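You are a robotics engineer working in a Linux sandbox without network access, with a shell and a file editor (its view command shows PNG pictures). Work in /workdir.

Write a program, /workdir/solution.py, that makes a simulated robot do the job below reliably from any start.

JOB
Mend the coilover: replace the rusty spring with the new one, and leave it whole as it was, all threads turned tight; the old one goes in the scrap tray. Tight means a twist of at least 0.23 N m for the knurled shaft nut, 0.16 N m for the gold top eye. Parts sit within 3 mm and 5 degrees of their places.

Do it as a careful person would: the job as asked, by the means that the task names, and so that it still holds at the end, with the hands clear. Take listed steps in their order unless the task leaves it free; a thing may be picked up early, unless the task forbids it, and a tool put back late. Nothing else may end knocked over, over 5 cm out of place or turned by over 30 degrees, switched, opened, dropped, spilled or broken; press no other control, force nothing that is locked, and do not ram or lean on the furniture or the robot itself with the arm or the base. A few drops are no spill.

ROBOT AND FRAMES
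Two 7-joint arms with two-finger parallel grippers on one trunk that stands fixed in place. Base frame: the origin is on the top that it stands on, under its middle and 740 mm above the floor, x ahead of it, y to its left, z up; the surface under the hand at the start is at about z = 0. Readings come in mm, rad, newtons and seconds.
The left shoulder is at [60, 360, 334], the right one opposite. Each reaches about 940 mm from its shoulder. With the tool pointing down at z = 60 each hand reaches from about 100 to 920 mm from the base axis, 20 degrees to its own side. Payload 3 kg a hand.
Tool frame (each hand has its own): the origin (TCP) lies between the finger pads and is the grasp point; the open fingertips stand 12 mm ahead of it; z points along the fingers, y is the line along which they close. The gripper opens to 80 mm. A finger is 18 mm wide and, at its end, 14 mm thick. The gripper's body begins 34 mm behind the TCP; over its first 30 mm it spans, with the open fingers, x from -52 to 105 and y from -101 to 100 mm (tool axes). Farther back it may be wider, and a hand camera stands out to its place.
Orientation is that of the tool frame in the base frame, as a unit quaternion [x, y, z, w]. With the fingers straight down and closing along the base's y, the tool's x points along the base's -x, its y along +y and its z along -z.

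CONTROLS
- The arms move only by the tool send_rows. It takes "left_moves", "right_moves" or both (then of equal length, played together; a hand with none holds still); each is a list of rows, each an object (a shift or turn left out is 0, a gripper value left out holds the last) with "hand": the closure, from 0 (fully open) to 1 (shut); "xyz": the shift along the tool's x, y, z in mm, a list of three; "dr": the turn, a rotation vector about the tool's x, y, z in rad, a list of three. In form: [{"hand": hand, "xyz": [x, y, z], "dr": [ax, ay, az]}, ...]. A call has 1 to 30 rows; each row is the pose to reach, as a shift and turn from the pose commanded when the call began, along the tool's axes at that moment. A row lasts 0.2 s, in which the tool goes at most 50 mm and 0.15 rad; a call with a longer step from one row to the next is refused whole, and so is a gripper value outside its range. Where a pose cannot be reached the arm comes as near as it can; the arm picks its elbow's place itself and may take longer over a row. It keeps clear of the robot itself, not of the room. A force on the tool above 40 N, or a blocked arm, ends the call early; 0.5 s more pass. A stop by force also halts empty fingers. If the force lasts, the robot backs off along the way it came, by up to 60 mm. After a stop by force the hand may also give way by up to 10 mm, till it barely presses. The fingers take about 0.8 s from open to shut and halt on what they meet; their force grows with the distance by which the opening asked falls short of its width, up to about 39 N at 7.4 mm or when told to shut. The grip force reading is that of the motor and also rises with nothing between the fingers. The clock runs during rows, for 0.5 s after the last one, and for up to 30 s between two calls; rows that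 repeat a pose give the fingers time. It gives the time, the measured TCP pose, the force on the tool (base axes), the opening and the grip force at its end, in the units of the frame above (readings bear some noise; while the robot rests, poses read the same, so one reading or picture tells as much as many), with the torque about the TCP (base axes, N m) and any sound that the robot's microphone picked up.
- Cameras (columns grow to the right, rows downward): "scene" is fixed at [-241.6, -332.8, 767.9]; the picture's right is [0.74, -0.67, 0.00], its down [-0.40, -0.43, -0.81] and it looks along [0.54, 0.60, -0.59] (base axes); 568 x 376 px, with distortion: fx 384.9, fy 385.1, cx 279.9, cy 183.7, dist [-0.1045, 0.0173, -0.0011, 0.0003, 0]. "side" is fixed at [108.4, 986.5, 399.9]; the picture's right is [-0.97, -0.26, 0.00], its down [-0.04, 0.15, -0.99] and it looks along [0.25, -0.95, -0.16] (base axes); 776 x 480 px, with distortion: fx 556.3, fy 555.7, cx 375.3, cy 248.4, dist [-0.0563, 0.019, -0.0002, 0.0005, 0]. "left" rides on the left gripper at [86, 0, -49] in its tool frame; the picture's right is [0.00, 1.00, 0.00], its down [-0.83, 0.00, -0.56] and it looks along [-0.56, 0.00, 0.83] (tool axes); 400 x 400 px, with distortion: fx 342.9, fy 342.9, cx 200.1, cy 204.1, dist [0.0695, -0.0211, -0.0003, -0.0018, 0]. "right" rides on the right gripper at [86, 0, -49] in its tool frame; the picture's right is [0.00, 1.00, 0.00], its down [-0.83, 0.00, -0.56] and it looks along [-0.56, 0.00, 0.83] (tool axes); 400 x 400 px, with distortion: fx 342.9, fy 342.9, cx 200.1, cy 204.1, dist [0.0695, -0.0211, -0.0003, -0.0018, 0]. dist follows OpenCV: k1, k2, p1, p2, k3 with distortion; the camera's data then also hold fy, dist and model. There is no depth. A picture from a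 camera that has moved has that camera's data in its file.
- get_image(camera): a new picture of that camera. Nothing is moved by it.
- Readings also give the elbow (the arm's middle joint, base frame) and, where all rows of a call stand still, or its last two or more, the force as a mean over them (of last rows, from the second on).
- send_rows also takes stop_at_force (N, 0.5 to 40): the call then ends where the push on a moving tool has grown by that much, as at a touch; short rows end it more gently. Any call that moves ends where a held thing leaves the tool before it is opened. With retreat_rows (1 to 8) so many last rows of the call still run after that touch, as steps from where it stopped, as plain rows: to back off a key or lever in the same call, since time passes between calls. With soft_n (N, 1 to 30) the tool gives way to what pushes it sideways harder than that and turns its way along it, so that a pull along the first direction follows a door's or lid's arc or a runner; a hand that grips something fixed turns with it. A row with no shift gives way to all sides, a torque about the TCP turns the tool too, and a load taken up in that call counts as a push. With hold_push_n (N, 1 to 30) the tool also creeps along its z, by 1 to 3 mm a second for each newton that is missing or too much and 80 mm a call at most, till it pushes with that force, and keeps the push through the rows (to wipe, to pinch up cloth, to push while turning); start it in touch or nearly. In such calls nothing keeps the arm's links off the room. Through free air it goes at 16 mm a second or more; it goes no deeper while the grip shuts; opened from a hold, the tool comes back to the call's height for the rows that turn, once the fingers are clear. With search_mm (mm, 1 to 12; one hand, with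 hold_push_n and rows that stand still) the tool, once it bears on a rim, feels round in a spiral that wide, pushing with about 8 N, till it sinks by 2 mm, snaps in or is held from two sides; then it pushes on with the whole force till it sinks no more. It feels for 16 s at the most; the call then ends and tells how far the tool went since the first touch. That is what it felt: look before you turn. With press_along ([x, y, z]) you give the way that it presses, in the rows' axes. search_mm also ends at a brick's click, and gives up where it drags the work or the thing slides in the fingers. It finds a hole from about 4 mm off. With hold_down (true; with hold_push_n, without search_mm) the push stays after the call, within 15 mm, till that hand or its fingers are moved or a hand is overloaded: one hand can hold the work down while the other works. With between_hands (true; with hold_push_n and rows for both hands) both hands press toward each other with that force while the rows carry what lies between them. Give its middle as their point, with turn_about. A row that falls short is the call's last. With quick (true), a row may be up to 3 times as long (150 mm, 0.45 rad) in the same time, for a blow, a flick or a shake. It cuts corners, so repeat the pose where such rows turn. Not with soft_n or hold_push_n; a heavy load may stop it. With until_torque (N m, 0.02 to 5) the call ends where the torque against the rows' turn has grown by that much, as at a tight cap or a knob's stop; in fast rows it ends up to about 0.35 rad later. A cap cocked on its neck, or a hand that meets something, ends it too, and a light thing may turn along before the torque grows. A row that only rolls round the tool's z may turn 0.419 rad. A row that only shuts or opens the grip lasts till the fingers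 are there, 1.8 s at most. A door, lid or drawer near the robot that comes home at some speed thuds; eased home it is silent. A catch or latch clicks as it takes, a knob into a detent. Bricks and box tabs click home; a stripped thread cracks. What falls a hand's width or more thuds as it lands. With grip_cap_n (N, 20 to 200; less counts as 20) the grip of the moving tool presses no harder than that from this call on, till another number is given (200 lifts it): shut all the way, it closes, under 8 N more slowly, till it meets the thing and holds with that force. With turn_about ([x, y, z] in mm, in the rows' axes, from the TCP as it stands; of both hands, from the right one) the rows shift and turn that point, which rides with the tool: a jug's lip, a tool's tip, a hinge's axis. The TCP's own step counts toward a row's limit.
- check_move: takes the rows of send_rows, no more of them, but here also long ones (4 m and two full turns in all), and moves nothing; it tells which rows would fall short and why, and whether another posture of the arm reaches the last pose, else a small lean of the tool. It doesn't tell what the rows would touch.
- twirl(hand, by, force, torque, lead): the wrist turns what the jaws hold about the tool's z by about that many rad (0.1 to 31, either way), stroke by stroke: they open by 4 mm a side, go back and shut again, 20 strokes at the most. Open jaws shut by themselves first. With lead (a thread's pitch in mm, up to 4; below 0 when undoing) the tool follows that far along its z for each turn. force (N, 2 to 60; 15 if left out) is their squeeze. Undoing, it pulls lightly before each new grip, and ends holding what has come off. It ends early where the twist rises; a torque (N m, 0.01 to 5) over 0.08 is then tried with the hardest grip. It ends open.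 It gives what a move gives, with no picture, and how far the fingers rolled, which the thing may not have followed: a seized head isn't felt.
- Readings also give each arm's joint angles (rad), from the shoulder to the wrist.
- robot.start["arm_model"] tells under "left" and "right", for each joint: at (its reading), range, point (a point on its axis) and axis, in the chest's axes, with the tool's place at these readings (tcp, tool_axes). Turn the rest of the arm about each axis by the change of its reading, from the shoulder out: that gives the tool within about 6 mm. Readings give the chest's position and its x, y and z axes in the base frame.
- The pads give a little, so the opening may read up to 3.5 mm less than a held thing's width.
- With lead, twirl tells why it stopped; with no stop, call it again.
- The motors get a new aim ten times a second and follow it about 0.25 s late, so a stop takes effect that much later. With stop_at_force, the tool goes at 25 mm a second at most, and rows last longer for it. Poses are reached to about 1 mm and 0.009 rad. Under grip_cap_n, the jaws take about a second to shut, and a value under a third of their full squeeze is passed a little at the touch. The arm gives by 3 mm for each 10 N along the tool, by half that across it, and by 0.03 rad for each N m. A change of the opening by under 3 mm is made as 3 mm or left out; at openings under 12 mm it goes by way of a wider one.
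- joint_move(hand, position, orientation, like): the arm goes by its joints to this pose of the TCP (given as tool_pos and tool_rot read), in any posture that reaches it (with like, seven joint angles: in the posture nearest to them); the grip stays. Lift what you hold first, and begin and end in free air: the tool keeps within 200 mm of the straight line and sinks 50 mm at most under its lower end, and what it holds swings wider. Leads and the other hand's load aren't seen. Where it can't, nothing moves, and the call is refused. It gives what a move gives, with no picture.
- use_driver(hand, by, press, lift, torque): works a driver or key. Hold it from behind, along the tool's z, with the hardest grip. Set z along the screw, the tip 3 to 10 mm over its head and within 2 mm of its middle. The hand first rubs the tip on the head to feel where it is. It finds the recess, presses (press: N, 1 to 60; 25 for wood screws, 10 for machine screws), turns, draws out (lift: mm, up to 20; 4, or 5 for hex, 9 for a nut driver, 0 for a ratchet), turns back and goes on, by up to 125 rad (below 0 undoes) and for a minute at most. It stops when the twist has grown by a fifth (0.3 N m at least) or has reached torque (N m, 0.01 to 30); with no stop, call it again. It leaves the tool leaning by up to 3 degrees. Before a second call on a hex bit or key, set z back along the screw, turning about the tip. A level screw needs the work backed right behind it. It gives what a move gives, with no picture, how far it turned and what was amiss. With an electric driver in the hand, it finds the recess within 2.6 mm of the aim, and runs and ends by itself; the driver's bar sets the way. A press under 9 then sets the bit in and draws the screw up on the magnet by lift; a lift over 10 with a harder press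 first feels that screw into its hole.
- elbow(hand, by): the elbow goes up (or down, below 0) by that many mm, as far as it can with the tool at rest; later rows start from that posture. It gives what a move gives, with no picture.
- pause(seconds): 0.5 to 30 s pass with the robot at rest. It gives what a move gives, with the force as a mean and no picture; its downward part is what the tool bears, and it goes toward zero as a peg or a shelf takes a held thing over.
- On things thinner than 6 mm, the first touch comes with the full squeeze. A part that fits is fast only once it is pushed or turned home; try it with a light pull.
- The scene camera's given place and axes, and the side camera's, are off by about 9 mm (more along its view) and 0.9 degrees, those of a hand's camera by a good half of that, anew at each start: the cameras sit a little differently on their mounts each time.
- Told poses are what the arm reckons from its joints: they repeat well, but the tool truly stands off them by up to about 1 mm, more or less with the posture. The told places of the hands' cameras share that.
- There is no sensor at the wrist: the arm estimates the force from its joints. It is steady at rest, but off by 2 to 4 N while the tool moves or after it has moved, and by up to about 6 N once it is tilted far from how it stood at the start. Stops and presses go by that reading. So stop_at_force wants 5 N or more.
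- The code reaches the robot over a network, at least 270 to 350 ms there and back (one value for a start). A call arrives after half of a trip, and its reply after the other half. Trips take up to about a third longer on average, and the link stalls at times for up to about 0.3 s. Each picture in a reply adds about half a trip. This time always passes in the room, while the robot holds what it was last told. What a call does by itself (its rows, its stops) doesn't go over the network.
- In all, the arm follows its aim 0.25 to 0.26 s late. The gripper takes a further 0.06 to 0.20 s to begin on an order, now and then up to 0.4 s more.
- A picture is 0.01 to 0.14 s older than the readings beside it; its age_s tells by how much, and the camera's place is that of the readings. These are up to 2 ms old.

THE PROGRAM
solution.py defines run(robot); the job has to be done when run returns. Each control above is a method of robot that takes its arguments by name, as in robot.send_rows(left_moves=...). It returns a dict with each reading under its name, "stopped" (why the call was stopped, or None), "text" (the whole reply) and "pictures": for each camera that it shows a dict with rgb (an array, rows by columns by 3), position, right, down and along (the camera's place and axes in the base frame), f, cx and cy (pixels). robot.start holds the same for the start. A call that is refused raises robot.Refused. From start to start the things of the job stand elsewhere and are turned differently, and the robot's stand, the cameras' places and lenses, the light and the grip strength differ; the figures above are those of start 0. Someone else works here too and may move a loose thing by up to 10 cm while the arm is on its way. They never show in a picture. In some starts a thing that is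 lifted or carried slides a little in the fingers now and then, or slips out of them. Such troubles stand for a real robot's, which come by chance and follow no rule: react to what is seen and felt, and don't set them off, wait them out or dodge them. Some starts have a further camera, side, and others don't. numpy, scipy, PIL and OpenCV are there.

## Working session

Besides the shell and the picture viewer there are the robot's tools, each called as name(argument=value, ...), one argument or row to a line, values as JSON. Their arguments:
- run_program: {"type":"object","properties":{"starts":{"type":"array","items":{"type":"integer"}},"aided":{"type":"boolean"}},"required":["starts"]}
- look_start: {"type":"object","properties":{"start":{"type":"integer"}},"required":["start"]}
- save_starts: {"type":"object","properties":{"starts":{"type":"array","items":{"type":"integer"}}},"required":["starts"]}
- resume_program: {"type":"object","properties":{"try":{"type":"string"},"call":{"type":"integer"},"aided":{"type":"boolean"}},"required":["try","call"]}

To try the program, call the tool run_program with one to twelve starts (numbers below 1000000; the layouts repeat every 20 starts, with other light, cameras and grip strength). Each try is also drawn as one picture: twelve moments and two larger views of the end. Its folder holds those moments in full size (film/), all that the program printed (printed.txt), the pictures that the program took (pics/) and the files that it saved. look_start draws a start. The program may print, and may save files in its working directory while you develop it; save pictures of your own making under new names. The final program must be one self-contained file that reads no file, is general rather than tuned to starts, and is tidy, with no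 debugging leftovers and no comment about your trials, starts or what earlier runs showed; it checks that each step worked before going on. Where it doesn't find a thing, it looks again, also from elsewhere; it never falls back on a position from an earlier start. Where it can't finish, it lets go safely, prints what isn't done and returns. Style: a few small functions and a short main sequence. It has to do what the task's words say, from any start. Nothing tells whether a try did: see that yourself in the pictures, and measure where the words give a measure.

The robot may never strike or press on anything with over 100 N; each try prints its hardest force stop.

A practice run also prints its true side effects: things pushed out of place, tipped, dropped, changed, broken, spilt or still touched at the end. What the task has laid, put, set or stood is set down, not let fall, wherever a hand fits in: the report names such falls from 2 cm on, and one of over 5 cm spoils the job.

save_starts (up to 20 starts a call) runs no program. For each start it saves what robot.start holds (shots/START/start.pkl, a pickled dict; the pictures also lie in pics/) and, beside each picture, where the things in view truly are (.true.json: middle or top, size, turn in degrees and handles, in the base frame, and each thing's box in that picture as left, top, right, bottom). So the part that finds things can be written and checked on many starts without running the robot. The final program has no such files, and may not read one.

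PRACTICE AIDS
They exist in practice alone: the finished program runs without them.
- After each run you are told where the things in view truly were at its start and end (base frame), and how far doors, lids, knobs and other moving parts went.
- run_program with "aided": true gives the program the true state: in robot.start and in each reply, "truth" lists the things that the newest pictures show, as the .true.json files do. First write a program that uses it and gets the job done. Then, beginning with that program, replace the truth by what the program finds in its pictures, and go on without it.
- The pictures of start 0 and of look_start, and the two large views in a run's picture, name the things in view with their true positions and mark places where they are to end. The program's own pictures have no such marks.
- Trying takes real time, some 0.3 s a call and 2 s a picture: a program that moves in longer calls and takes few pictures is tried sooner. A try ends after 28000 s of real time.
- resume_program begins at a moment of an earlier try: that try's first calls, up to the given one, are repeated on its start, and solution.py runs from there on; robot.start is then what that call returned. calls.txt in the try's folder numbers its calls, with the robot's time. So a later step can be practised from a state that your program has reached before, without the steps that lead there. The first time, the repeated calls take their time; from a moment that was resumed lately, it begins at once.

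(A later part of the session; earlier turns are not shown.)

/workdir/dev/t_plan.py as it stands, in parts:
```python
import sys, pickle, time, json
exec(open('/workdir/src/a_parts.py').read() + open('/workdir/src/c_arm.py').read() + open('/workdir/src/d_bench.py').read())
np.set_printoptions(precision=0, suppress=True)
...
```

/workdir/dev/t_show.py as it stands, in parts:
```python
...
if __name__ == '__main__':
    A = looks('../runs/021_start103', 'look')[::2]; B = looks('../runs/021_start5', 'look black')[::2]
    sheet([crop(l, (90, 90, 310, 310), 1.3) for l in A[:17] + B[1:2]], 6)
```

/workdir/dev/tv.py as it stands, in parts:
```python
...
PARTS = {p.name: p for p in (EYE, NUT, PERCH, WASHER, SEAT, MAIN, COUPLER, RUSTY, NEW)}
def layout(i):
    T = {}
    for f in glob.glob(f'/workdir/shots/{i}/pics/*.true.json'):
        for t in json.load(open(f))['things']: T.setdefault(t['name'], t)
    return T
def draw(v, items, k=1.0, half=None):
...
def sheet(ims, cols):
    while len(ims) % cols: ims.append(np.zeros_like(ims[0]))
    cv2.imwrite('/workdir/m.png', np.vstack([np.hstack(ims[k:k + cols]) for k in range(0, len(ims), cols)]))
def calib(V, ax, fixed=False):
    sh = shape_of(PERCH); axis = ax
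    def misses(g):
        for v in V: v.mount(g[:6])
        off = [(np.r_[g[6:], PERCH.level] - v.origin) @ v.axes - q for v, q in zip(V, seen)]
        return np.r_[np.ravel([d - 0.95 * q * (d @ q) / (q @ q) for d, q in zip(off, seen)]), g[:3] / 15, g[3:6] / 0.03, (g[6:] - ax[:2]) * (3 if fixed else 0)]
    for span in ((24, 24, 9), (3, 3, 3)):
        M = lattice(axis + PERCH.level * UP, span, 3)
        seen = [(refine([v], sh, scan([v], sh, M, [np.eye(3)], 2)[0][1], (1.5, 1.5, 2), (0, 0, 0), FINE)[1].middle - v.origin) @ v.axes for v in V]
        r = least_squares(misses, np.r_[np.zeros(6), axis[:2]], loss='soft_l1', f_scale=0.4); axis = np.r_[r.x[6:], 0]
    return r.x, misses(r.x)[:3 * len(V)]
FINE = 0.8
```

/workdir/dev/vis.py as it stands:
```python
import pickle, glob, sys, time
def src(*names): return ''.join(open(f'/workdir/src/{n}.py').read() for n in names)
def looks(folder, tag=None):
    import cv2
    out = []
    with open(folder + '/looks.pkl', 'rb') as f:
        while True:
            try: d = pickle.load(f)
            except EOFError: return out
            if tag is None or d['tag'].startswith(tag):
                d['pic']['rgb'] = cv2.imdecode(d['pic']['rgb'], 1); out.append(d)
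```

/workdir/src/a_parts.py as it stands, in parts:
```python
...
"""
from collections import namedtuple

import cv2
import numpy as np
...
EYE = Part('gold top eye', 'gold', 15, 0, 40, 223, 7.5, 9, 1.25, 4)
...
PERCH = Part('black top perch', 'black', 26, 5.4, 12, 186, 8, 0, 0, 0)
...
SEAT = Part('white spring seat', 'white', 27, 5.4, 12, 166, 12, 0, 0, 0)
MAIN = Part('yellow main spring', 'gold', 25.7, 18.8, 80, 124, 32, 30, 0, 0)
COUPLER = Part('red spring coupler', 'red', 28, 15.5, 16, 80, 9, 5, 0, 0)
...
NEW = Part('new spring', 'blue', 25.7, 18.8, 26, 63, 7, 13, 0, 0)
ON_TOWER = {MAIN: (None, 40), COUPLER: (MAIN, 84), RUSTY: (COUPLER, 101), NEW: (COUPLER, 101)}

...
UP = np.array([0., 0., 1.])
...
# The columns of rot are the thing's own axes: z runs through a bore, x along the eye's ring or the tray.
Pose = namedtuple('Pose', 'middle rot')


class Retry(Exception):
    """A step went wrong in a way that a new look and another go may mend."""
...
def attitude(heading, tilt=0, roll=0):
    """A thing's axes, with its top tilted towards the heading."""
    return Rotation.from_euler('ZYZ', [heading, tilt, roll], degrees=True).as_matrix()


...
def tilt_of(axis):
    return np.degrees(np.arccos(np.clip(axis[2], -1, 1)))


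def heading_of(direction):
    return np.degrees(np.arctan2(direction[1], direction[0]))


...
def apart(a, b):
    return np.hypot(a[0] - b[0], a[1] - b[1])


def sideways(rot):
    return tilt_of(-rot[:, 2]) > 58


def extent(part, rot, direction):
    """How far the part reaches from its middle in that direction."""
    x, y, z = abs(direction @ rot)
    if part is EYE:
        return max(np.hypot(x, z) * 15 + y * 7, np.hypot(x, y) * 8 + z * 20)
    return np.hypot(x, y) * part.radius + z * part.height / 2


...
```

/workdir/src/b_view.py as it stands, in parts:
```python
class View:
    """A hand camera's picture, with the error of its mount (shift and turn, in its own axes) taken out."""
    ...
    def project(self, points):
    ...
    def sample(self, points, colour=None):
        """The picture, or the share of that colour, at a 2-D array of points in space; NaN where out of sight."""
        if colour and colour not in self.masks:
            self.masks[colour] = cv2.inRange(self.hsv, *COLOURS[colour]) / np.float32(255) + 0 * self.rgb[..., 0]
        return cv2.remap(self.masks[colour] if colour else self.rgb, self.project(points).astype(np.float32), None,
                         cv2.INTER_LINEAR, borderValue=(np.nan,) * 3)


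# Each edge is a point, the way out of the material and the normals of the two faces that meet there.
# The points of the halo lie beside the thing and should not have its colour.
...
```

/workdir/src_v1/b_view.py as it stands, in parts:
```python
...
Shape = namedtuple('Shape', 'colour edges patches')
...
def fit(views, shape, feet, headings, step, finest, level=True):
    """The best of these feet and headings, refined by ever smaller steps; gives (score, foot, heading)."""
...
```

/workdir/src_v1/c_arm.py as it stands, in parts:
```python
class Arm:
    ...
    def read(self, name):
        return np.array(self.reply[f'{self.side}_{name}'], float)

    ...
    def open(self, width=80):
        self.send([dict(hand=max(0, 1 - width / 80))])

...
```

```bash
cd /workdir && grep -v tighten runs/024_start205/log.txt | cut -c1-190 | head -75; ls runs/024_start205; for i in 200 201 202 203 204 205 206 207 208 209; do echo $i $(grep -m1 survey runs/024_start$i/log.txt | cut -c1-60) $(grep -A1 -m3 "^   unscrew" runs/024_start$i/log.txt | grep unscrew | cut -c18-62); done
```

```text
survey [368.6 119.7   0. ] true [368.0, 120.0, 223.0] tray Pose(foot=array([ 438. , -118.8,    0. ]), heading=np.float64(126.25), lying=False) new [329.4 251.9   0. ] tower [220. 120.   0.] 
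find gold top eye table (array([368., 120., 203.]), -90, False) t40 r [368.  119.1 388.5] 270/0 w80.0 g0 F[-0.8  0.2 -0.7]
      close shift [0.  1.  0.4] 180/0
      close shift [-0.5  0.9  0.5] 180/0
      close shift [ 0.2  1.  -0.1] 180/0
      close shift [-0.1  0.9 -0.1] 180/0
   unscrew  t150 r [368.8 119.4 238.6] 0/0 w13.6 g38 F[-0.2 -0.9 -1.3] [([370.0, 119.0, 231.0], 0.0, 1)]
   pick  t152 r [368.4 119.7 296.7] 0/0 w13.6 g38 F[-1.  -1.2 -0.5] [([369.0, 119.0, 289.0], 0.0, 1)]
   put  t164 r [261. 200.  27.] 270/0 w45.6 g0 F[ 0.2 -0.7 -1. ] [([261.0, 199.0, 20.0], -90.0, 0)]
find gold top eye table (array([261., 199.,   0.]), -90, False) t167 r [258.8 199.6 185.3] 270/0 w45.6 g0 F[-1.4 -1.1 -1.1]
find knurled shaft nut table (array([368., 120., 192.]), -90, False) t173 r [367.8 119.9 347.2] 270/0 w45.6 g0 F[-0.2 -0.7 -0.7]
      close shift [-1.   0.3  0. ] 270/0
      close shift [0.  1.1 0.2] 180/0
      close shift [0.  1.4 0.1] 181/0
      close shift [0.  1.1 0.3] 180/0
      close shift [-0.3  1.1  0.1] 180/0
      close shift [0.1 1.2 0.4] 180/0
      close shift [-0.4  1.   0.3] 180/0
      close shift [0.2 1.  1. ] 180/0
      close shift [-0.2  1.2 -0.3] 180/0
   unscrew  t328 r [369.  119.8 217.8] 0/0 w29.1 g38 F[-2.2 -0.3 -1.4] [([370.0, 119.0, 209.0], 0.0, 0)]
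   pick  t331 r [368.6 119.9 288.3] 0/0 w29.1 g38 F[ 0.  -1.3 -1.9] [([369.0, 119.0, 280.0], 0.0, 0)]
   put  t344 r [280.   39.9  16.4] 195/0 w51.8 g0 F[-0.6 -0.7 -0.2] [([281.0, 39.0, 5.0], -165.0, 0)]
find knurled shaft nut table (array([281.,  39.,   0.]), -165, False) t347 r [280.6  39.5 155.6] 195/0 w51.8 g0 F[-0.3 -0.4 -2.1]
find black top perch table (array([368., 120., 180.]), -90, False) t356 r [369.2 119.5 337.4] 270/0 w51.8 g0 F[-0.7 -1.6 -1.2]
   pick  t371 r [368.1 120.3 276.3] 270/0 w50.8 g38 F[-1.2 -0.7 -2.9] [([368.0, 120.0, 268.0], -90.0, 0)]
   put  t382 r [480.5  60.6  14.4] 0/0 w73.8 g0 F[-1.3 -1.1  0.2] [([480.0, 60.0, 6.0], 0.0, 0)]
find black top perch table (array([480.,  60.,   0.]), 0, False) t385 r [480.   59.7 157.4] 0/0 w73.8 g0 F[-1.1 -0.6 -1.7]
find bronze thrust washer table (array([368., 120., 172.]), -90, False) t395 r [368.8 119.5 325.1] 270/0 w73.8 g0 F[-1.1 -0.9 -1.7]
   pick  t410 r [368.5 119.4 274.1] 270/0 w41.2 g38 F[-0.5 -1.3 -0.9] [([369.0, 120.0, 264.0], -90.0, 0)]
   put  t419 r [300.4 -39.8  14. ] 270/0 w64.2 g0 F[-1.8  0.   0. ] [([301.0, -39.0, 4.0], -89.0, 0)]
find bronze thrust washer table (array([301., -39.,   0.]), -89, False) t423 r [299.5 -39.8 153.6] 270/0 w64.2 g0 F[-0.6 -0.8 -1.2]
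find white spring seat table (array([368., 120., 160.]), -90, False) t430 r [368.5 118.6 317.2] 270/0 w64.2 g0 F[-1.1 -0.6 -1.9]
   pick  t445 r [368.2 118.9 278.1] 270/0 w52.7 g38 F[-1.3  0.1 -2.3] [([368.0, 119.0, 266.0], -90.0, 0)]
   put  t455 r [200.3  20.2  19. ] 255/0 w75.6 g0 F[-0.1 -0.7  0.1] [([201.0, 21.0, 6.0], -100.0, 0)]
find white spring seat table (array([201.,  21.,   0.]), -100, False) t458 r [199.3  20.2 157.5] 255/0 w75.6 g0 F[-1.8 -0.2 -2.4]
find yellow main spring tower (array([368., 120.,  84.]), -90, False) t467 r [368.1  63.4 267.9] 90/72 w75.6 g0 F[-1.3 -3.1 -1.9]
   pick  t484 r [367.9 114.7 332.6] 90/72 w51.8 g36 F[-0.2 -2.6 -5.7] [([369.0, 118.0, 300.0], -88.0, 2)]
   put  t493 r [219.6 116.5  73.9] 90/72 w77.8 g0 F[-0.4 -1.  -1.6] [([222.0, 120.0, 40.0], -87.0, 0)]
find yellow main spring tower (array([222., 120.,   0.]), -87, False) t504 r [219.5 119.9 225.2] 270/0 w77.8 g0 F[-1.4  0.  -1.8]
find red spring coupler tower (array([368., 120.,  72.]), -90, False) t515 r [367.4  63.  191.5] 90/72 w77.8 g0 F[-1.3 -1.2 -0.8]
   pick  t532 r [368.4 115.8 276.2] 90/72 w54.9 g38 F[ 0.5 -3.  -2.2] [([369.0, 119.0, 270.0], -90.0, 0)]
   put  t541 r [222.  117.1  89.7] 90/72 w78.1 g0 F[-0.5 -1.8  1. ] [([223.0, 121.0, 84.0], -90.0, 0)]
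find red spring coupler tower (array([223., 121.,  76.]), -90, False) t551 r [221.1 119.3 237.6] 270/0 w78.1 g0 F[-1.7 -0.5 -3.5]
find rusty spring tower (array([369., 120.,  50.]), -90, False) t561 r [369.1  63.8 180. ] 90/72 w78.1 g0 F[ 0.1 -2.5 -1.5]
   pick  t579 r [369.5 116.4 284.3] 90/72 w49.0 g38 F[ 0.4 -0.7 -2.3] [([370.0, 120.0, 272.0], -90.0, 0)]
   put  t588 r [222.8 117.2 113.7] 90/72 w72.8 g0 F[-0.9 -1.9 -0.2] [([223.0, 121.0, 101.0], -91.0, 0)]
find rusty spring tower (array([223., 121.,  88.]), -91, False) t598 r [223.  120.9 259. ] 270/0 w72.8 g0 F[-0.5 -0.8 -1.6]
find rusty spring tray (array([223., 121.,  88.]), -91, False) t602 r [222.8 120.6 258.3] 270/0 w72.8 g0 F[-0.9 -1.3 -0.1]
   pick  t616 r [222.7 120.7 148.3] 270/0 w49.6 g38 F[-1.9 -0.2 -2.7] [([223.0, 121.0, 141.0], -91.0, 0)]
   put  t628 r [ 437.4 -118.7   24.1] 180/0 w72.5 g0 F[-1.  -0.8  0.5] [([438.0, -119.0, 17.0], 180.0, 0)]
find rusty spring tray (array([ 438., -119.,    4.]), 180, False) t632 r [ 437.9 -118.4  175.6] 180/0 w72.5 g0 F[-0.9  0.4 -1.5]
find new spring damper (array([329., 255.,   0.]), -34, False) t643 r [329.9 272.6 168.3] 270/20 w72.5 g0 F[-0.8 -0.3 -1.1]
   pick  t656 r [328.4 254.5  59.9] 270/20 w51.1 g37 F[-1.5 -1.  -2. ] [([329.0, 255.0, 52.0], -34.0, 0)]
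      STOP t658 [329.5 254.8 218.2] stopped in row 6 (right hand): the held thing left the tool; the commanded pose is now the measured one ['heard: thud']
   put RETRY it slipped out of the fingers t658 r [329.5 254.8 218.2] 270/20 w41.2 g0 F[-1.6 -0.4 -0.8] [([364.0, 226.0, 25.0], -53.0, 91)]
new spring: it slipped out of the fingers
   let_go  t661 r [329.3 254.9 257.9] 270/20 w73.2 g0 F[-0.5  0.2 -0.5] [([365.0, 224.0, 25.0], -51.0, 90)]
GAVE UP new spring lying Pose(foot=array([365., 224.,  -8.]), heading=-51.0, lying=True)
find red spring coupler damper (array([223., 121.,  76.]), -91, False) t678 r [223.8  63.9 195.4] 90/72 w80.0 g0 F[-1.6 -2.5 -2.2]
   pick  t689 r [223.8 116.6 128.5] 90/72 w54.9 g38 F[-0.6 -1.7 -2.6] [([224.0, 120.0, 124.0], -91.0, 0)]
      over [368.2 116.1 231.6] [([368.0, 120.0, 226.0], 0)]
   slide_on  t707 r [367.8 115.8  81.4] 90/72 w54.9 g38 F[-2.3 -0.6 -0.3] [([368.0, 119.0, 77.0], -91.0, 0)]
   put  t709 r [367.8 115.8  81.4] 90/72 w77.8 g0 F[-0.2 -1.2 -0.6] [([368.0, 120.0, 62.0], -82.0, 0)]
find red spring coupler damper (array([368., 120.,  54.]), -82, False) t720 r [368.   62.7 173.1] 90/72 w77.8 g0 F[-1.  -0.3 -1.9]
   pick RETRY something is in the way of the fingers t728 r [367.9 116.   74. ] 90/72 w77.8 g0 F[-2.  -2.9  2.5] [([368.0, 120.0, 62.0], -82.0, 0)]
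red spring coupler: something is in the way of the fingers
   let_go  t730 r [368.1 116.6 114.6] 90/72 w77.8 g0 F[ 0.2 -1.  -1.1] [([368.0, 120.0, 62.0], -82.0, 0)]
find red spring coupler damper (array([368., 120.,  54.]), -82, False) t737 r [368.2  62.9 173.4] 90/72 w77.8 g0 F[-0.1 -1.3 -2. ]
   pick RETRY something is in the way of the fingers t745 r [368.7 116.3  74.1] 90/72 w77.8 g0 F[-1.3 -2.   0. ] [([368.0, 120.0, 62.0], -82.0, 0)]
red spring coupler: something is in the way of the fingers
   let_go  t747 r [368.8 115.6 114.2] 90/72 w77.8 g0 F[-0.9 -2.  -0.9] [([368.0, 120.0, 62.0], -82.0, 0)]
find red spring coupler damper (array([368., 120.,  54.]), -82, False) t754 r [368.1  62.5 174.6] 90/72 w77.8 g0 F[-0.1 -2.  -1.9]
   pick RETRY something is in the way of the fingers t762 r [368.3 116.1  74.2] 90/72 w77.8 g0 F[-1.2 -1.6  1.3] [([368.0, 120.0, 62.0], -82.0, 0)]
red spring coupler: something is in the way of the fingers
calls.txt
film
film.png
log.txt
looks.pkl
pics
printed.txt
solution.py
200 survey [319. 170.8 0. ] true [318.0, 170.0, 223.0] tray P r [319.2 170.8 239.4] 0/0 w13.8 g39 F[-0.3 0 r [318.6 171.1 217.9] 1/1 w28.9 g39 F[ 0.4 0
201 survey [269.1 68.3 0. ] true [268.0, 70.0, 223.0] tray Po r [269.1 68.6 238.5] 0/0 w13.8 g40 F[ 0.6 -0 r [268.3 69.2 217.8] 0/0 w28.9 g40 F[-2.3 1
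202 survey [367.7 -30.2 0. ] true [368.0, -30.0, 223.0] tray P r [366.9 -30.6 239.2] 0/0 w13.9 g34 F[ 1.7 1 r [368. -30.4 218.2] 0/0 w29.2 g34 F[-0.1 0
203 survey [268.5 170. 0. ] true [268.0, 170.0, 223.0] tray P r [268.6 169.6 238.1] 0/0 w13.7 g42 F[ 0.6 2 r [268. 170.1 217.7] 1/0 w29.1 g42 F[-2.2 -0
204 survey [368.8 69.1 0. ] true [368.0, 70.0, 223.0] tray Po r [369.2 68.5 238.9] 0/0 w13.8 g38 F[ 0.3 -0 r [368.8 69.5 217.4] 0/0 w29.0 g38 F[-1.4 -1
205 survey [368.6 119.7 0. ] true [368.0, 120.0, 223.0] tray P r [368.8 119.4 238.6] 0/0 w13.6 g38 F[-0.2 -0 r [369. 119.8 217.8] 0/0 w29.1 g38 F[-2.2 -0
206 survey [317.7 169.3 0. ] true [318.0, 170.0, 223.0] tray P r [316.8 168.8 237.6] 0/0 w13.7 g38 F[ 0.7 -0 r [318.2 169.4 217.8] 0/0 w28.9 g38 F[ 1.4 0
207 survey [370.4 220.2 0. ] true [368.0, 220.0, 223.0] tray P r [370.9 219.7 239.5] 0/0 w0.0 g34 F[-3.6 -1. r [369. 220.1 217. ] 1/1 w29.0 g44 F[-6.8 -0
208 survey [317.3 118.8 0. ] true [318.0, 120.0, 223.0] tray P r [317.1 119. 238.8] 0/0 w13.7 g35 F[ 1.5 -1 r [318. 118.8 218.2] 1/0 w29.2 g35 F[ 2.7 0
209 survey [319. 68.9 0. ] true [318.0, 70.0, 223.0] tray Po r [318.9 68.9 238.7] 0/0 w13.8 g47 F[-0.2 -1 r [318.9 68.9 218.2] 0/0 w28.9 g47 F[-2.8 1
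```

```bash
cd /workdir && grep -h -B1 -A4 "left the tool" runs/024_start2*/log.txt | grep -E "left the tool|find|searched|GAVE" | cut -c1-210 | head -60
```

```text
      STOP t926 [299.5 -59.5  61.1] stopped in row 1 (right hand): the held thing left the tool; the commanded pose is now the measured one []
find bronze thrust washer damper (array([300., -59.,   0.]), -118, False) t942 r [298.9 -60.5 152.7] 240/0 w63.7 g0 F[ 0.3 -1.   0.3]
      STOP t954 [299.7 -59.7  53.9] stopped in row 2 (right hand): the held thing left the tool; the commanded pose is now the measured one []
find bronze thrust washer damper (array([303., -62.,   0.]), -116, False) t960 r [300.6 -59.1 153.1] 240/0 w64.2 g0 F[0.9 0.  0.3]
      STOP t658 [329.5 254.8 218.2] stopped in row 6 (right hand): the held thing left the tool; the commanded pose is now the measured one ['heard: thud']
GAVE UP new spring lying Pose(foot=array([365., 224.,  -8.]), heading=-51.0, lying=True)
find yellow main spring damper (array([368., 121.,  66.]), -87, False) t997 r [368.3  63.5 249.2] 90/72 w78.1 g0 F[-1.4 -2.  -1.6]
      STOP t1010 [368.5 117.9 197.1] stopped in row 11 (right hand): the held thing left the tool; the commanded pose is now the measured one []
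find yellow main spring damper (array([367., 120.,  66.]), -91, False) t1019 r [368.3  64.6 249.6] 90/72 w77.5 g0 F[ 0.5 -1.3 -2.1]
find black top perch damper (array([369., 120., 162.]), -88, False) t2156 r [369.1 120.3 319.2] 270/0 w73.8 g0 F[-1.   0.6 -1.9]
      STOP t2171 [369.4 119.3 236.3] stopped in row 10 (right hand): the held thing left the tool; the commanded pose is now the measured one []
find black top perch damper (array([369., 120., 162.]), -96, False) t2176 r [368.4 119.8 319. ] 270/0 w74.4 g0 F[-1.8  0.9 -2.3]
      STOP t2408 [260.6 197.6 185.1] stopped in row 4 (right hand): the held thing left the tool; the commanded pose is now the measured one []
GAVE UP gold top eye lying Pose(foot=array([ 98., 132.,  -4.]), heading=52.0, lying=True)
find white spring seat table (array([318., 170., 160.]), -90, False) t437 r [318.4 168.6 317.2] 270/0 w64.0 g0 F[-0.4 -0.1 -1.1]
      STOP t450 [317.6 168.7 202.1] stopped in row 4 (right hand): the held thing left the tool; the commanded pose is now the measured one []
find white spring seat table (array([318., 170., 160.]), -90, False) t456 r [317.7 170.5 317.7] 270/0 w76.0 g0 F[0.1 0.1 0. ]
find yellow main spring damper (array([319., 170.,  66.]), -90, False) t1278 r [319.3 113.6 249.5] 90/72 w78.0 g0 F[ 4.8 -1.6 -0.2]
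      STOP t1290 [318.3 165.7 168.7] stopped in row 6 (right hand): the held thing left the tool; the commanded pose is now the measured one []
find yellow main spring damper (array([319., 169.,  66.]), -89, False) t1300 r [318.7 112.9 250.7] 90/72 w78.0 g0 F[ 4.3 -1.7 -1. ]
find yellow main spring damper (array([318., 169.,  66.]), -91, False) t1430 r [318.6 112.4 250.2] 90/72 w78.0 g0 F[ 2.5 -2.5 -1.6]
      STOP t1442 [318.  165.  174.6] stopped in row 7 (right hand): the held thing left the tool; the commanded pose is now the measured one []
GAVE UP yellow main spring the yellow main spring did not get to the damper
find black top perch damper (array([319., 170., 162.]), -90, False) t1904 r [319.2 169.4 318.7] 270/0 w73.7 g0 F[-0.9  0.1 -1.3]
      STOP t1918 [317.6 169.  236.8] stopped in row 10 (right hand): the held thing left the tool; the commanded pose is now the measured one []
find black top perch damper (array([318., 170., 162.]), -80, False) t1924 r [319.8 169.8 318.7] 270/0 w74.1 g0 F[ 0.7 -1.  -0.7]
find gold top eye damper (array([359.,  21.,   0.]), -90, False) t2503 r [358.4  21.7 185.4] 270/0 w80.0 g0 F[-1.6 -1.8  0. ]
      STOP t2518 [359.   20.6  66.7] stopped in row 2 (right hand): the held thing left the tool; the commanded pose is now the measured one []
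GAVE UP gold top eye lying Pose(foot=array([318.,  27.,  -4.]), heading=14.0, lying=True)
      STOP t725 [227.8 213.8 275.7] stopped in row 1 (right hand): the held thing left the tool; the commanded pose is now the measured one ['heard: thud']
find new spring damper (array([220., 220.,  88.]), -83, False) t742 r [220.5 164.  217.5] 90/72 w72.5 g0 F[-4.5  0.1  0.7]
      STOP t755 [219.9 216.  242.2] stopped in row 3 (right hand): the held thing left the tool; the commanded pose is now the measured one []
find new spring damper (array([218., 219.,  88.]), -90, False) t772 r [219.1 161.4 217.4] 90/72 w72.7 g0 F[-3.7  0.2  0.8]
find yellow main spring damper (array([219., 219.,   0.]), -90, False) t866 r [219.5 162.5 183.7] 90/72 w77.8 g0 F[-5.5  1.1  0.7]
      STOP t878 [220.4 214.3 110.7] stopped in row 2 (right hand): the held thing left the tool; the commanded pose is now the measured one []
find yellow main spring damper (array([233., 226.,   0.]), -82, False) t899 r [233.3 224.9 225.2] 270/0 w78.1 g0 F[-0.4 -0.2  1.4]
      STOP t161 [219.5 160.1 275. ] stopped in row 13 (right hand): the held thing left the tool; the commanded pose is now the measured one ['heard: thud']
find gold top eye table (array([228., 152.,   0.]), -83, False) t172 r [228.2 152.1 185.2] 277/0 w45.7 g0 F[-1.5  0.1 -0.2]
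find white spring seat table (array([318.,  70., 160.]), -90, False) t435 r [319.5  68.2 316.2] 270/0 w63.9 g0 F[ 1.7 -0.4  0.4]
      STOP t449 [318.   69.4 204.7] stopped in row 5 (right hand): the held thing left the tool; the commanded pose is now the measured one []
find white spring seat table (array([318.,  70., 160.]), -90, False) t455 r [317.3  70.1 317.4] 270/0 w76.3 g0 F[-0.7 -1.  -0.6]
      STOP t516 [440.5  76.7 145.2] stopped in row 5 (right hand): the held thing left the tool; the commanded pose is now the measured one ['heard: thud']
GAVE UP yellow main spring lying Pose(foot=array([330., 372.,  -8.]), heading=-165.0, lying=True)
find yellow main spring tower (array([368., 120.,  84.]), -90, False) t465 r [369.3  64.8 267. ] 90/72 w75.7 g0 F[ 1.4  2.1 -1. ]
      STOP t477 [368.4 115.6 189. ] stopped in row 6 (right hand): the held thing left the tool; the commanded pose is now the measured one []
find yellow main spring tower (array([369., 119.,  84.]), -88, False) t486 r [367.7  63.1 267.9] 90/72 w78.4 g0 F[ 2.3  2.2 -2.6]
find rusty spring tower (array([368., 120.,  50.]), -90, False) t579 r [368.6  63.6 179.6] 90/72 w77.7 g0 F[ 2.2  0.9 -2.1]
      STOP t590 [368.2 115.6  99.3] stopped in row 4 (right hand): the held thing left the tool; the commanded pose is now the measured one []
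find rusty spring tower (array([368., 120.,  50.]), -90, False) t600 r [367.5  62.6 179.3] 90/72 w72.4 g0 F[ 2.4  1.1 -1.5]
      STOP t619 [230.2 115.7 275.3] stopped in row 5 (right hand): the held thing left the tool; the commanded pose is now the measured one ['heard: thud, thud']
find rusty spring tower (array([287., -45.,  -3.]), -62, False) t641 r [286.5 -45.7 168.4] 345/0 w72.8 g0 F[0.2 0.9 0.6]
find new spring damper (array([219., 120., 114.]), -162, False) t893 r [219.1 120.5 284.6] 270/0 w73.4 g0 F[ 0.   1.2 -1.1]
      STOP t907 [218.8 119.7 173.5] stopped in row 2 (right hand): the held thing left the tool; the commanded pose is now the measured one []
find new spring damper (array([218., 123., 114.]), -163, False) t913 r [219.8 120.  284.8] 270/0 w72.6 g0 F[ 0.4  1.  -1.5]
      STOP t927 [218.5 122.5 175.2] stopped in row 2 (right hand): the held thing left the tool; the commanded pose is now the measured one []
find new spring damper (array([218., 125., 114.]), -161, False) t933 r [217.4 123.4 284.5] 270/0 w73.4 g0 F[ 0.9  1.5 -1.9]
      STOP t2978 [280.8 220.5 245.1] stopped in row 6 (right hand): the held thing left the tool; the commanded pose is now the measured one ['heard: thud']
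GAVE UP gold top eye lying Pose(foot=array([205., 165.,  -5.]), heading=81.0, lying=True)
```

```bash
cd /workdir/dev && cat > t_fallen.py <<'E'
from tv import *
ims = []; seen = set()
for run in sorted(glob.glob('../runs/024_start2*')) + ['../runs/021_start5']:
    for l in looks(run):
        for n, t in l['truth'].items():
            if n in PARTS and t.get('tilt', 0) > 15:
                v = View(l['pic'], l['err']); c = np.array(t['centre']); d = np.linalg.norm(c - v.origin); q = v.project(c)
                key = (run, n, tuple(c // 5))
                if d < 260 and key not in seen and (abs(q - 200) < 150).all():
                    seen.add(key); k = d / 60
                    im = draw(v, [(Shape('x', np.zeros((0, 4, 3))), Pose(c, np.eye(3)))], k, 150); cv2.putText(im, '%s %s t%d y%d z%d' % (run[-3:], n[:8], t['tilt'], t['yaw'], c[2]), (3, 12), 0, 0.42, (0, 255, 0), 1); ims.append(im)
print(t); sheet(ims[:18], 6)
E
python3 t_fallen.py
```

```text
{'name': 'scrap tray', 'centre': [438.0, -118.0, 14.0], 'size': [140.0, 110.0, 28.0], 'yaw': -54.0, 'tilt': 0, 'foot_top_z': [0.0, 28.0]}
```

View /workdir/m.png

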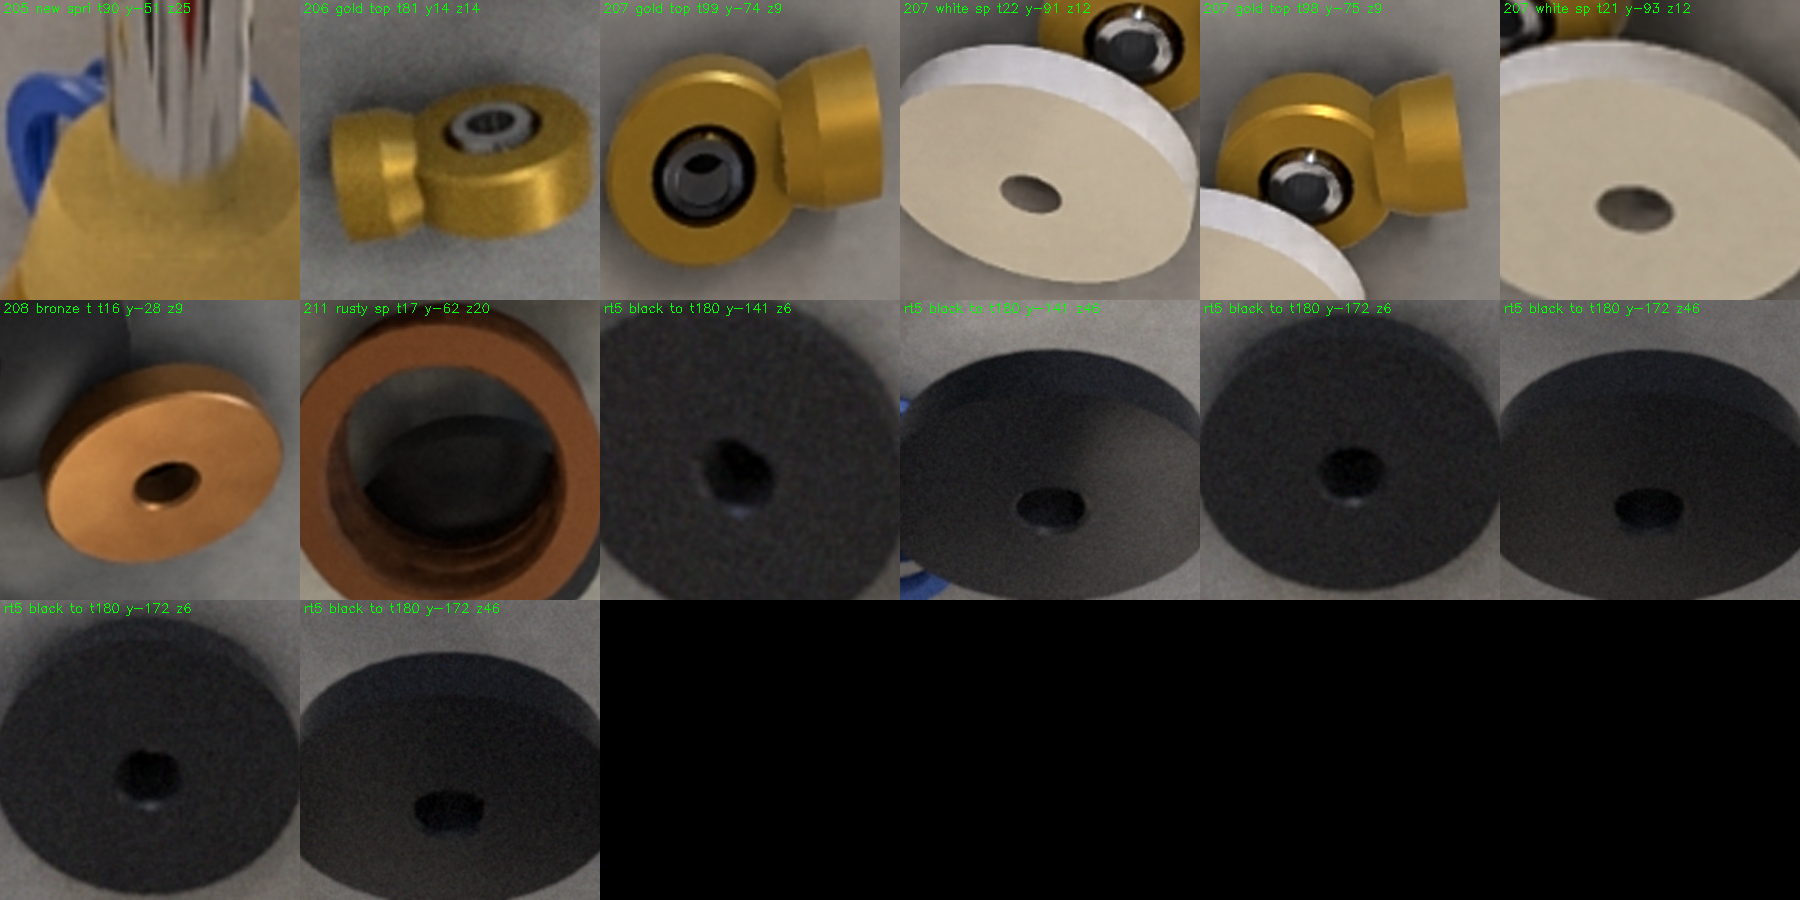

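```bash
cd /workdir && python3 - <<'E'
p='src/b_view.py'; s=open(p).read()
head = s[:s.index('# Each edge is a point')].replace('BLUR', '1.3')
tail = '''# Each edge is a point, the edge's direction and the normals of the two faces that meet there.
# The points of the halo lie beside the thing and should not have its colour.
Shape = namedtuple('Shape', 'colour edges halo', defaults=[None])


def circle(radius, height, facing, count=32, bore=False):
    out = np.array([attitude(angle)[:, 0] for angle in np.arange(count) * 360 / count])
    face = np.tile(facing * UP, (count, 1))
    return np.stack([radius * out + height * UP, np.cross(face, -out if bore else out), face, out * (not bore)], 1)


def rectangle(length, width, height):
    return np.array([(out * a / 2 + np.cross(UP, out) * t * b + height * UP, np.cross(UP, out), UP, 0 * UP)
                     for out, a, b in zip([attitude(90 * k)[:, 0] for k in range(4)], (length, width) * 2, (width, length) * 2)
                     for t in np.linspace(-0.45, 0.45, 9)])


def turned(edges, rot, shift):
    return edges @ rot.T + np.outer([1, 0, 0, 0], shift)


def shape_of(part):
    half = part.height / 2
    if part is EYE:
        ring = np.vstack([circle(radius, 6.6 * end, end, count, bore) for end in (1, -1)
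                          for radius, count, bore in ((14.3, 24, False), (7.3, 10, True))])
        ring = turned(ring, attitude(90, 90), 5.7 * UP)
        return Shape(part.colour, np.vstack([ring[ring[:, 0, 2] > -5], circle(11, -half, -1, 20)]))
    edges = []
    for end in (1, -1):
        narrowed = (part, end) in ((COUPLER, 1), (COUPLER, -1), (SEAT, -1), (PERCH, 1))
        edges += [circle(part.radius, end * (half - 4.3 * narrowed), end), circle(part.bore, end * half, end, 16, bore=True)]
    return Shape(part.colour, np.vstack(edges))


def leaflet_shape():
    """The lower part of the leaning board, about the middle of its front edge."""
    slope = attitude(0, -63)
    edges, halo = (turned(rectangle(200 + more, 420 + more, 0)[9:], slope, 100 * slope[:, 0]) for more in (0, 70))
    return Shape('white', edges, halo[:, 0])


PLATE, TRAY = Shape('green', rectangle(90, 120, 8)), Shape('red', rectangle(140, 110, 28))


def mean_seen(values, least):
    values = np.hstack(values)
    return np.nansum(values, axis=1) / np.maximum(np.isfinite(values).sum(axis=1), least)


def rate(views, shape, middles, rots, gap):
    """How well (0 to 1) the shape's edges show in the views, with its colour inside, at each of the poses."""
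    point, along, face, wall = (shape.edges[:, k] @ np.swapaxes(rots, -1, -2) for k in range(4))
    point = point + middles[:, None]
    steps, tones = [], []
    for view in views:
        sight = view.origin - point
        on_face, on_wall = (np.einsum('...k,...k', sight, normal) for normal in (face, wall))
        out = np.cross(along, sight)
        out *= (np.sign(on_face - on_wall) / np.linalg.norm(out, axis=2))[..., None]
        out[np.maximum(on_face, on_wall) <= 0] = np.nan
        step = np.tanh(2 * np.linalg.norm(view.sample(point - gap * out) - view.sample(point + gap * out), axis=2))
        tones.append(view.sample(point - max(gap, 2) * out, shape.colour))
        steps.append(step * (0.3 + 0.7 * tones[-1]))
    least = 0.5 * len(shape.edges)
    score = mean_seen(steps, least) * np.minimum(1, 0.15 + 1.5 * mean_seen(tones, least))
    if shape.halo is not None:
        halo = shape.halo @ np.swapaxes(rots, -1, -2) + middles[:, None]
        score *= 1 - mean_seen([view.sample(halo, shape.colour) for view in views], 9)
    return score


def lattice(middle, spans, step):
    lines = [np.arange(-(span // step), span // step + 1) * step for span in spans]
    return middle + np.stack(np.meshgrid(*lines), -1).reshape(-1, 3)


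def scan(views, shape, middles, rot, gap):
    """The scores of the shape at each of the middles."""
    return np.concatenate([rate(views, shape, chunk, rot, gap) for chunk in np.array_split(middles, len(middles) // 500 + 1)])


def best_of(views, shape, middles, rot, gap):
    scores = scan(views, shape, middles, rot, gap)
    return Fit(scores.max(), Pose(middles[scores.argmax()], rot))


def refine(views, shape, pose, shift, turn, finest=0.7):
    """Tries poses ever closer round the best, first by that shift and turn along and about x, y and z."""
    random, (middle, rot) = np.random.default_rng(0), pose
    for shrink in 0.8 ** np.arange(14):
        shifts, turns = random.normal(size=(2, 200, 3)) * shrink * np.array([shift, np.radians(turn)])[:, None]
        gap = max(finest, 0.6 * shrink * max(shift))
        best = np.argsort(rate(views, shape, middle + shifts, Rotation.from_rotvec(turns).as_matrix() @ rot, gap))[-8:]
        middle, rot = middle + shifts[best].mean(axis=0), Rotation.from_rotvec(turns[best].mean(axis=0)).as_matrix() @ rot
    return Fit(rate(views, shape, middle[None], rot, 1.5 * finest)[0], Pose(middle, rot))


def rests(part):
    """The attitudes in which the part can rest on the table."""
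    if part is EYE:
        return ([attitude(heading) for heading in range(0, 180, 30)]
                + [attitude(heading, *lying) for lying in ((99, 90), (81, 0)) for heading in range(0, 360, 24)])
    ends = 2 if part in ONE_WAY_UP else 1
    return ([attitude(0, 180 * end) for end in range(ends)]
            + [attitude(heading, 90) for heading in range(0, 180 * ends, 15 if part is MAIN else 22)])


def locate(views, part, guess):
    """Where the part is: as guessed, at rest on the table or, if that fits much better, anyhow near by."""
    shape = shape_of(part)
    around = [best_of(views, shape, lattice(guess.middle, (15, 15, 0), 3), guess.rot, 2)]
    resting = [best_of(views, shape, lattice(set_down(part, guess.middle, rot).middle, (70, 70, 0), 5), rot, 3) for rot in rests(part)]
    column = [best_of(views, shape, lattice(guess.middle, (12, 12, 56), 4), guess.rot, 2.5)]
    starts = around + sorted(resting, key=score_of)[-3:]
    plain = max((refine(views, shape, fit.pose, (2.5, 2.5, 0), (0, 0, 12)) for fit in starts), key=score_of)
    free = max((refine(views, shape, fit.pose, (4, 4, 5), (12, 12, 12)) for fit in starts + column), key=score_of)
    return free if free.score > 1.25 * plain.score else plain
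'''
open(p,'w').write(head + tail)
p='src/a_parts.py'; s=open(p).read()
s=s.replace("""ON_TOWER = {""","""ONE_WAY_UP = (EYE, PERCH, SEAT)
ON_TOWER = {""").replace("""Pose = namedtuple('Pose', 'middle rot')
""","""Pose = namedtuple('Pose', 'middle rot')
Fit = namedtuple('Fit', 'score pose')
score_of = attrgetter('score')
""").replace("from collections import namedtuple\n","from collections import namedtuple\nfrom operator import attrgetter\n")
s=s.replace("""        return max(np.hypot(x, z) * 15 + y * 7, np.hypot(x, y) * 8 + z * 20)
    return np.hypot(x, y) * part.radius + z * part.height / 2
""","""        rise = direction @ rot[:, 2]
        return max(np.hypot(x, z) * 14.3 + y * 6.8 + 5.7 * rise, np.hypot(x, y) * 11 - 20 * rise, np.hypot(x, y) * 11 - 11 * rise)
    return np.hypot(x, y) * part.radius + z * part.height / 2


def set_down(part, spot, rot, floor=0):
    return Pose(np.r_[spot[:2], floor + extent(part, rot, -UP)], rot)
""")
open(p,'w').write(s)
p='dev/tv.py'; s=open(p).read()
s=s.replace("scan([v], sh, M, [np.eye(3)], 2)[0][1], (1.5, 1.5, 2), (0, 0, 0), FINE)","best_of([v], sh, M, np.eye(3), 2).pose, (1.5, 1.5, 2), (0, 0, 0))")
open(p,'w').write(s)
E
cd dev && cat > t_loc.py <<'E'
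from tv import *
import tv
def pairs(run):
    Ls = looks(run, 'look'); return [(a, b) for a, b in zip(Ls, Ls[1:]) if a['tag'] == b['tag'] and 60 < b['pos'][2] - a['pos'][2] < 80 and apart(a['pos'], b['pos']) < 5]
if __name__ == '__main__':
  D = {}; t0 = time.time(); N = 0
  for run in sys.argv[1:]:
    T = layout(int(run.split('start')[1]) % 20); ax = np.r_[T['gold top eye']['centre'][:2], 0.]
    x, res = calib([View(l['pic'], np.zeros(6)) for l in looks(run, 'survey')[-8:]], ax); print(run[-3:], x[:3], x[6:] - ax[:2], res.std().round(2)); done = set()
    for a, b in pairs(run):
        n = a['tag'][5:]; t = a['truth'].get(n); key = t and (n[:9], int(t['centre'][2]), bool(sideways(a['rot'])))
        if not t or key in done: continue
        done.add(key); W = [View(l['pic'], x[:6]) for l in (a, b)]; c = np.array(t['centre']); N += 1
        g = Pose(c + [3, -2, 0], attitude(t['yaw'])) if t['tilt'] < 3 else set_down(PARTS[n], c + [10, 20, 0], np.eye(3))
        s, p = locate(W, PARTS[n], g); xx = np.cross(a['rot'][:, 1], -UP); d = p.middle - c
        row = [10 * s, d @ xx, d @ a['rot'][:, 1], d[2], tilt_of(p.rot[:, 2]), (heading_of(p.rot[:, 0]) - t['yaw'] + 90) % 180 - 90 if n == EYE.name else 0]
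        if t['tilt'] >= 3 or row[4] > 0.1 or abs(d).max() > 3: print('   odd', key, 'tilt', t['tilt'], np.array(row))
        else: D.setdefault(key, []).append(row)
  for k, d in sorted(D.items()):
      if len(d) > 1: print('   ', k, len(d), 'min', np.min(d, 0)[:1], 'mean', np.mean(d, 0)[[0, 1, 2, 5]], 'sd', np.std(d, 0)[[1, 2, 5]])
  print((time.time() - t0) / N)
E
(python3 t_loc.py ../runs/024_start20[0-3] > /tmp/a.txt & python3 t_loc.py ../runs/024_start20[678] ../runs/021_start5 > /tmp/b.txt; wait); cat /tmp/a.txt; grep -v "min" /tmp/b.txt
```

```text
200 [-1.2 -1.6 -2.9] [0.8 0.3] 0.16
   odd ('gold top ', 223, False) tilt 0 [   6.    68.9   14.7 -209.    81.     2.2]
201 [ 0.8 -3.  -7.4] [ 0.2 -1.1] 0.16
   odd ('gold top ', 223, False) tilt 0 [   6.    59.3   12.  -203.     0.     1. ]
   odd ('rusty spr', 17, False) tilt 0 [ 4.1  3.2 -5.8  0.   0.   0. ]
202 [-0.7 -4.9 -0.1] [-0.4 -0.9] 0.19
   odd ('gold top ', 223, False) tilt 0 [   6.3   44.7   -3.5 -209.    81.     5. ]
203 [ 2.4 -0.3 -9.9] [0.6 0. ] 0.11
   odd ('gold top ', 223, False) tilt 0 [   6.5   57.3   -2.5 -203.     0.     3.5]
    ('black top', 6, False) 4 min [5.8] mean [ 6.   0.2 -0.5  0. ] sd [0.6 0.5 0. ]
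    ('black top', 186, False) 4 min [6.9] mean [ 7.2  0.3 -0.1  0. ] sd [0.7 0.5 0. ]
    ('bronze th', 4, False) 4 min [6.1] mean [ 6.5  0.8 -0.2  0. ] sd [0.5 0.7 0. ]
    ('bronze th', 176, False) 4 min [5.8] mean [ 6.   0.7 -0.2  0. ] sd [0.5 0.6 0. ]
    ('gold top ', 20, False) 4 min [5.2] mean [ 5.4  0.5  0.2 -5.1] sd [0.2 0.5 0.5]
    ('knurled s', 5, False) 4 min [6.1] mean [ 6.8  0.9 -0.1  0. ] sd [0.3 0.5 0. ]
    ('knurled s', 197, False) 4 min [6.6] mean [ 6.7  1.2 -0.4  0. ] sd [0.6 0.3 0. ]
    ('new sprin', 13, False) 4 min [5.7] mean [ 6.4  0.6 -0.1  0. ] sd [0.3 0.8 0. ]
    ('new sprin', 63, True) 4 min [5.] mean [ 5.2 -1.1 -0.1  0. ] sd [0.7 0.7 0. ]
    ('new sprin', 101, True) 4 min [6.8] mean [ 7.2 -1.1 -0.1  0. ] sd [0.8 0.7 0. ]
    ('red sprin', 80, True) 4 min [4.6] mean [ 4.7 -0.2 -0.1  0. ] sd [0.7 0.7 0. ]
    ('red sprin', 84, False) 4 min [6.6] mean [6.9 0.6 0.1 0. ] sd [0.4 0.6 0. ]
    ('red sprin', 84, True) 4 min [6.9] mean [ 7.  -0.3 -0.5  0. ] sd [0.5 0.9 0. ]
    ('rusty spr', 17, False) 3 min [4.6] mean [ 4.9  0.9 -0.6  0. ] sd [1.2 0.3 0. ]
    ('rusty spr', 63, True) 4 min [3.7] mean [ 4.  -1.  -0.1  0. ] sd [0.6 0.9 0. ]
    ('rusty spr', 101, False) 4 min [5.2] mean [ 5.5  1.1 -0.2  0. ] sd [1.  0.5 0. ]
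    ('white spr', 6, False) 4 min [9.2] mean [ 9.3 -0.4 -0.8  0. ] sd [0.4 0.3 0. ]
    ('white spr', 166, False) 4 min [6.6] mean [ 6.7  0.8 -0.2  0. ] sd [0.7 0.6 0. ]
    ('yellow ma', 40, False) 4 min [6.8] mean [ 7.2  0.7 -0.2  0. ] sd [0.8 0.2 0. ]
    ('yellow ma', 40, True) 4 min [7.2] mean [ 7.4 -1.1 -0.3  0. ] sd [1.  1.2 0. ]
    ('yellow ma', 124, True) 4 min [6.4] mean [ 6.8 -1.  -0.1  0. ] sd [0.7 0.9 0. ]
1.9938267144289883
206 [1.8 0.5 2.7] [-0.1 -1.2] 0.1
   odd ('gold top ', 223, False) tilt 0 [   6.2   52.6   -4.3 -203.     0.     0.5]
   odd ('knurled s', 5, False) tilt 0 [  9.9  71.8 -41.4  11.1  96.5   0. ]
   odd ('yellow ma', 106, True) tilt 0 [ 6.5 -3.1 -0.6  0.   0.   0. ]
   odd ('gold top ', 14, False) tilt 81 [ 5.3  0.8  0.9 -0.  81.  -1.8]
207 [ 1.3 -2.  -4.9] [ 1.9 -0.1] 0.1
   odd ('gold top ', 223, False) tilt 0 [   5.3   46.4   -6.1 -209.    81.    -0.9]
   odd ('gold top ', 9, False) tilt 99 [ 6.7  0.4 -2.1  0.8 99.  -0.5]
   odd ('white spr', 12, False) tilt 22 [ 8.7 -0.9 -1.8 -0.5 21.6  0. ]
208 [  0.1   6.2 -11.9] [-0.6 -1.4] 0.21
   odd ('gold top ', 223, False) tilt 0 [   6.4   48.6   -3.  -209.    81.     2. ]
   odd ('bronze th', 9, False) tilt 16 [ 7.7 -1.8  1.8 -3.2 15.8  0. ]
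   odd ('bronze th', 8, False) tilt 13 [ 7.2 -0.8 -1.5 -4.   0.   0. ]
rt5 [ 4.   2.1 -3.8] [-0.1 -1.6] 0.13
   odd ('gold top ', 223, False) tilt 0 [   6.6   57.9   -3.9 -203.     0.    -0.9]
   odd ('black top', 6, False) tilt 180 [  5.7   1.5   0.3   0.  180.    0. ]
2.0592878934664602
```

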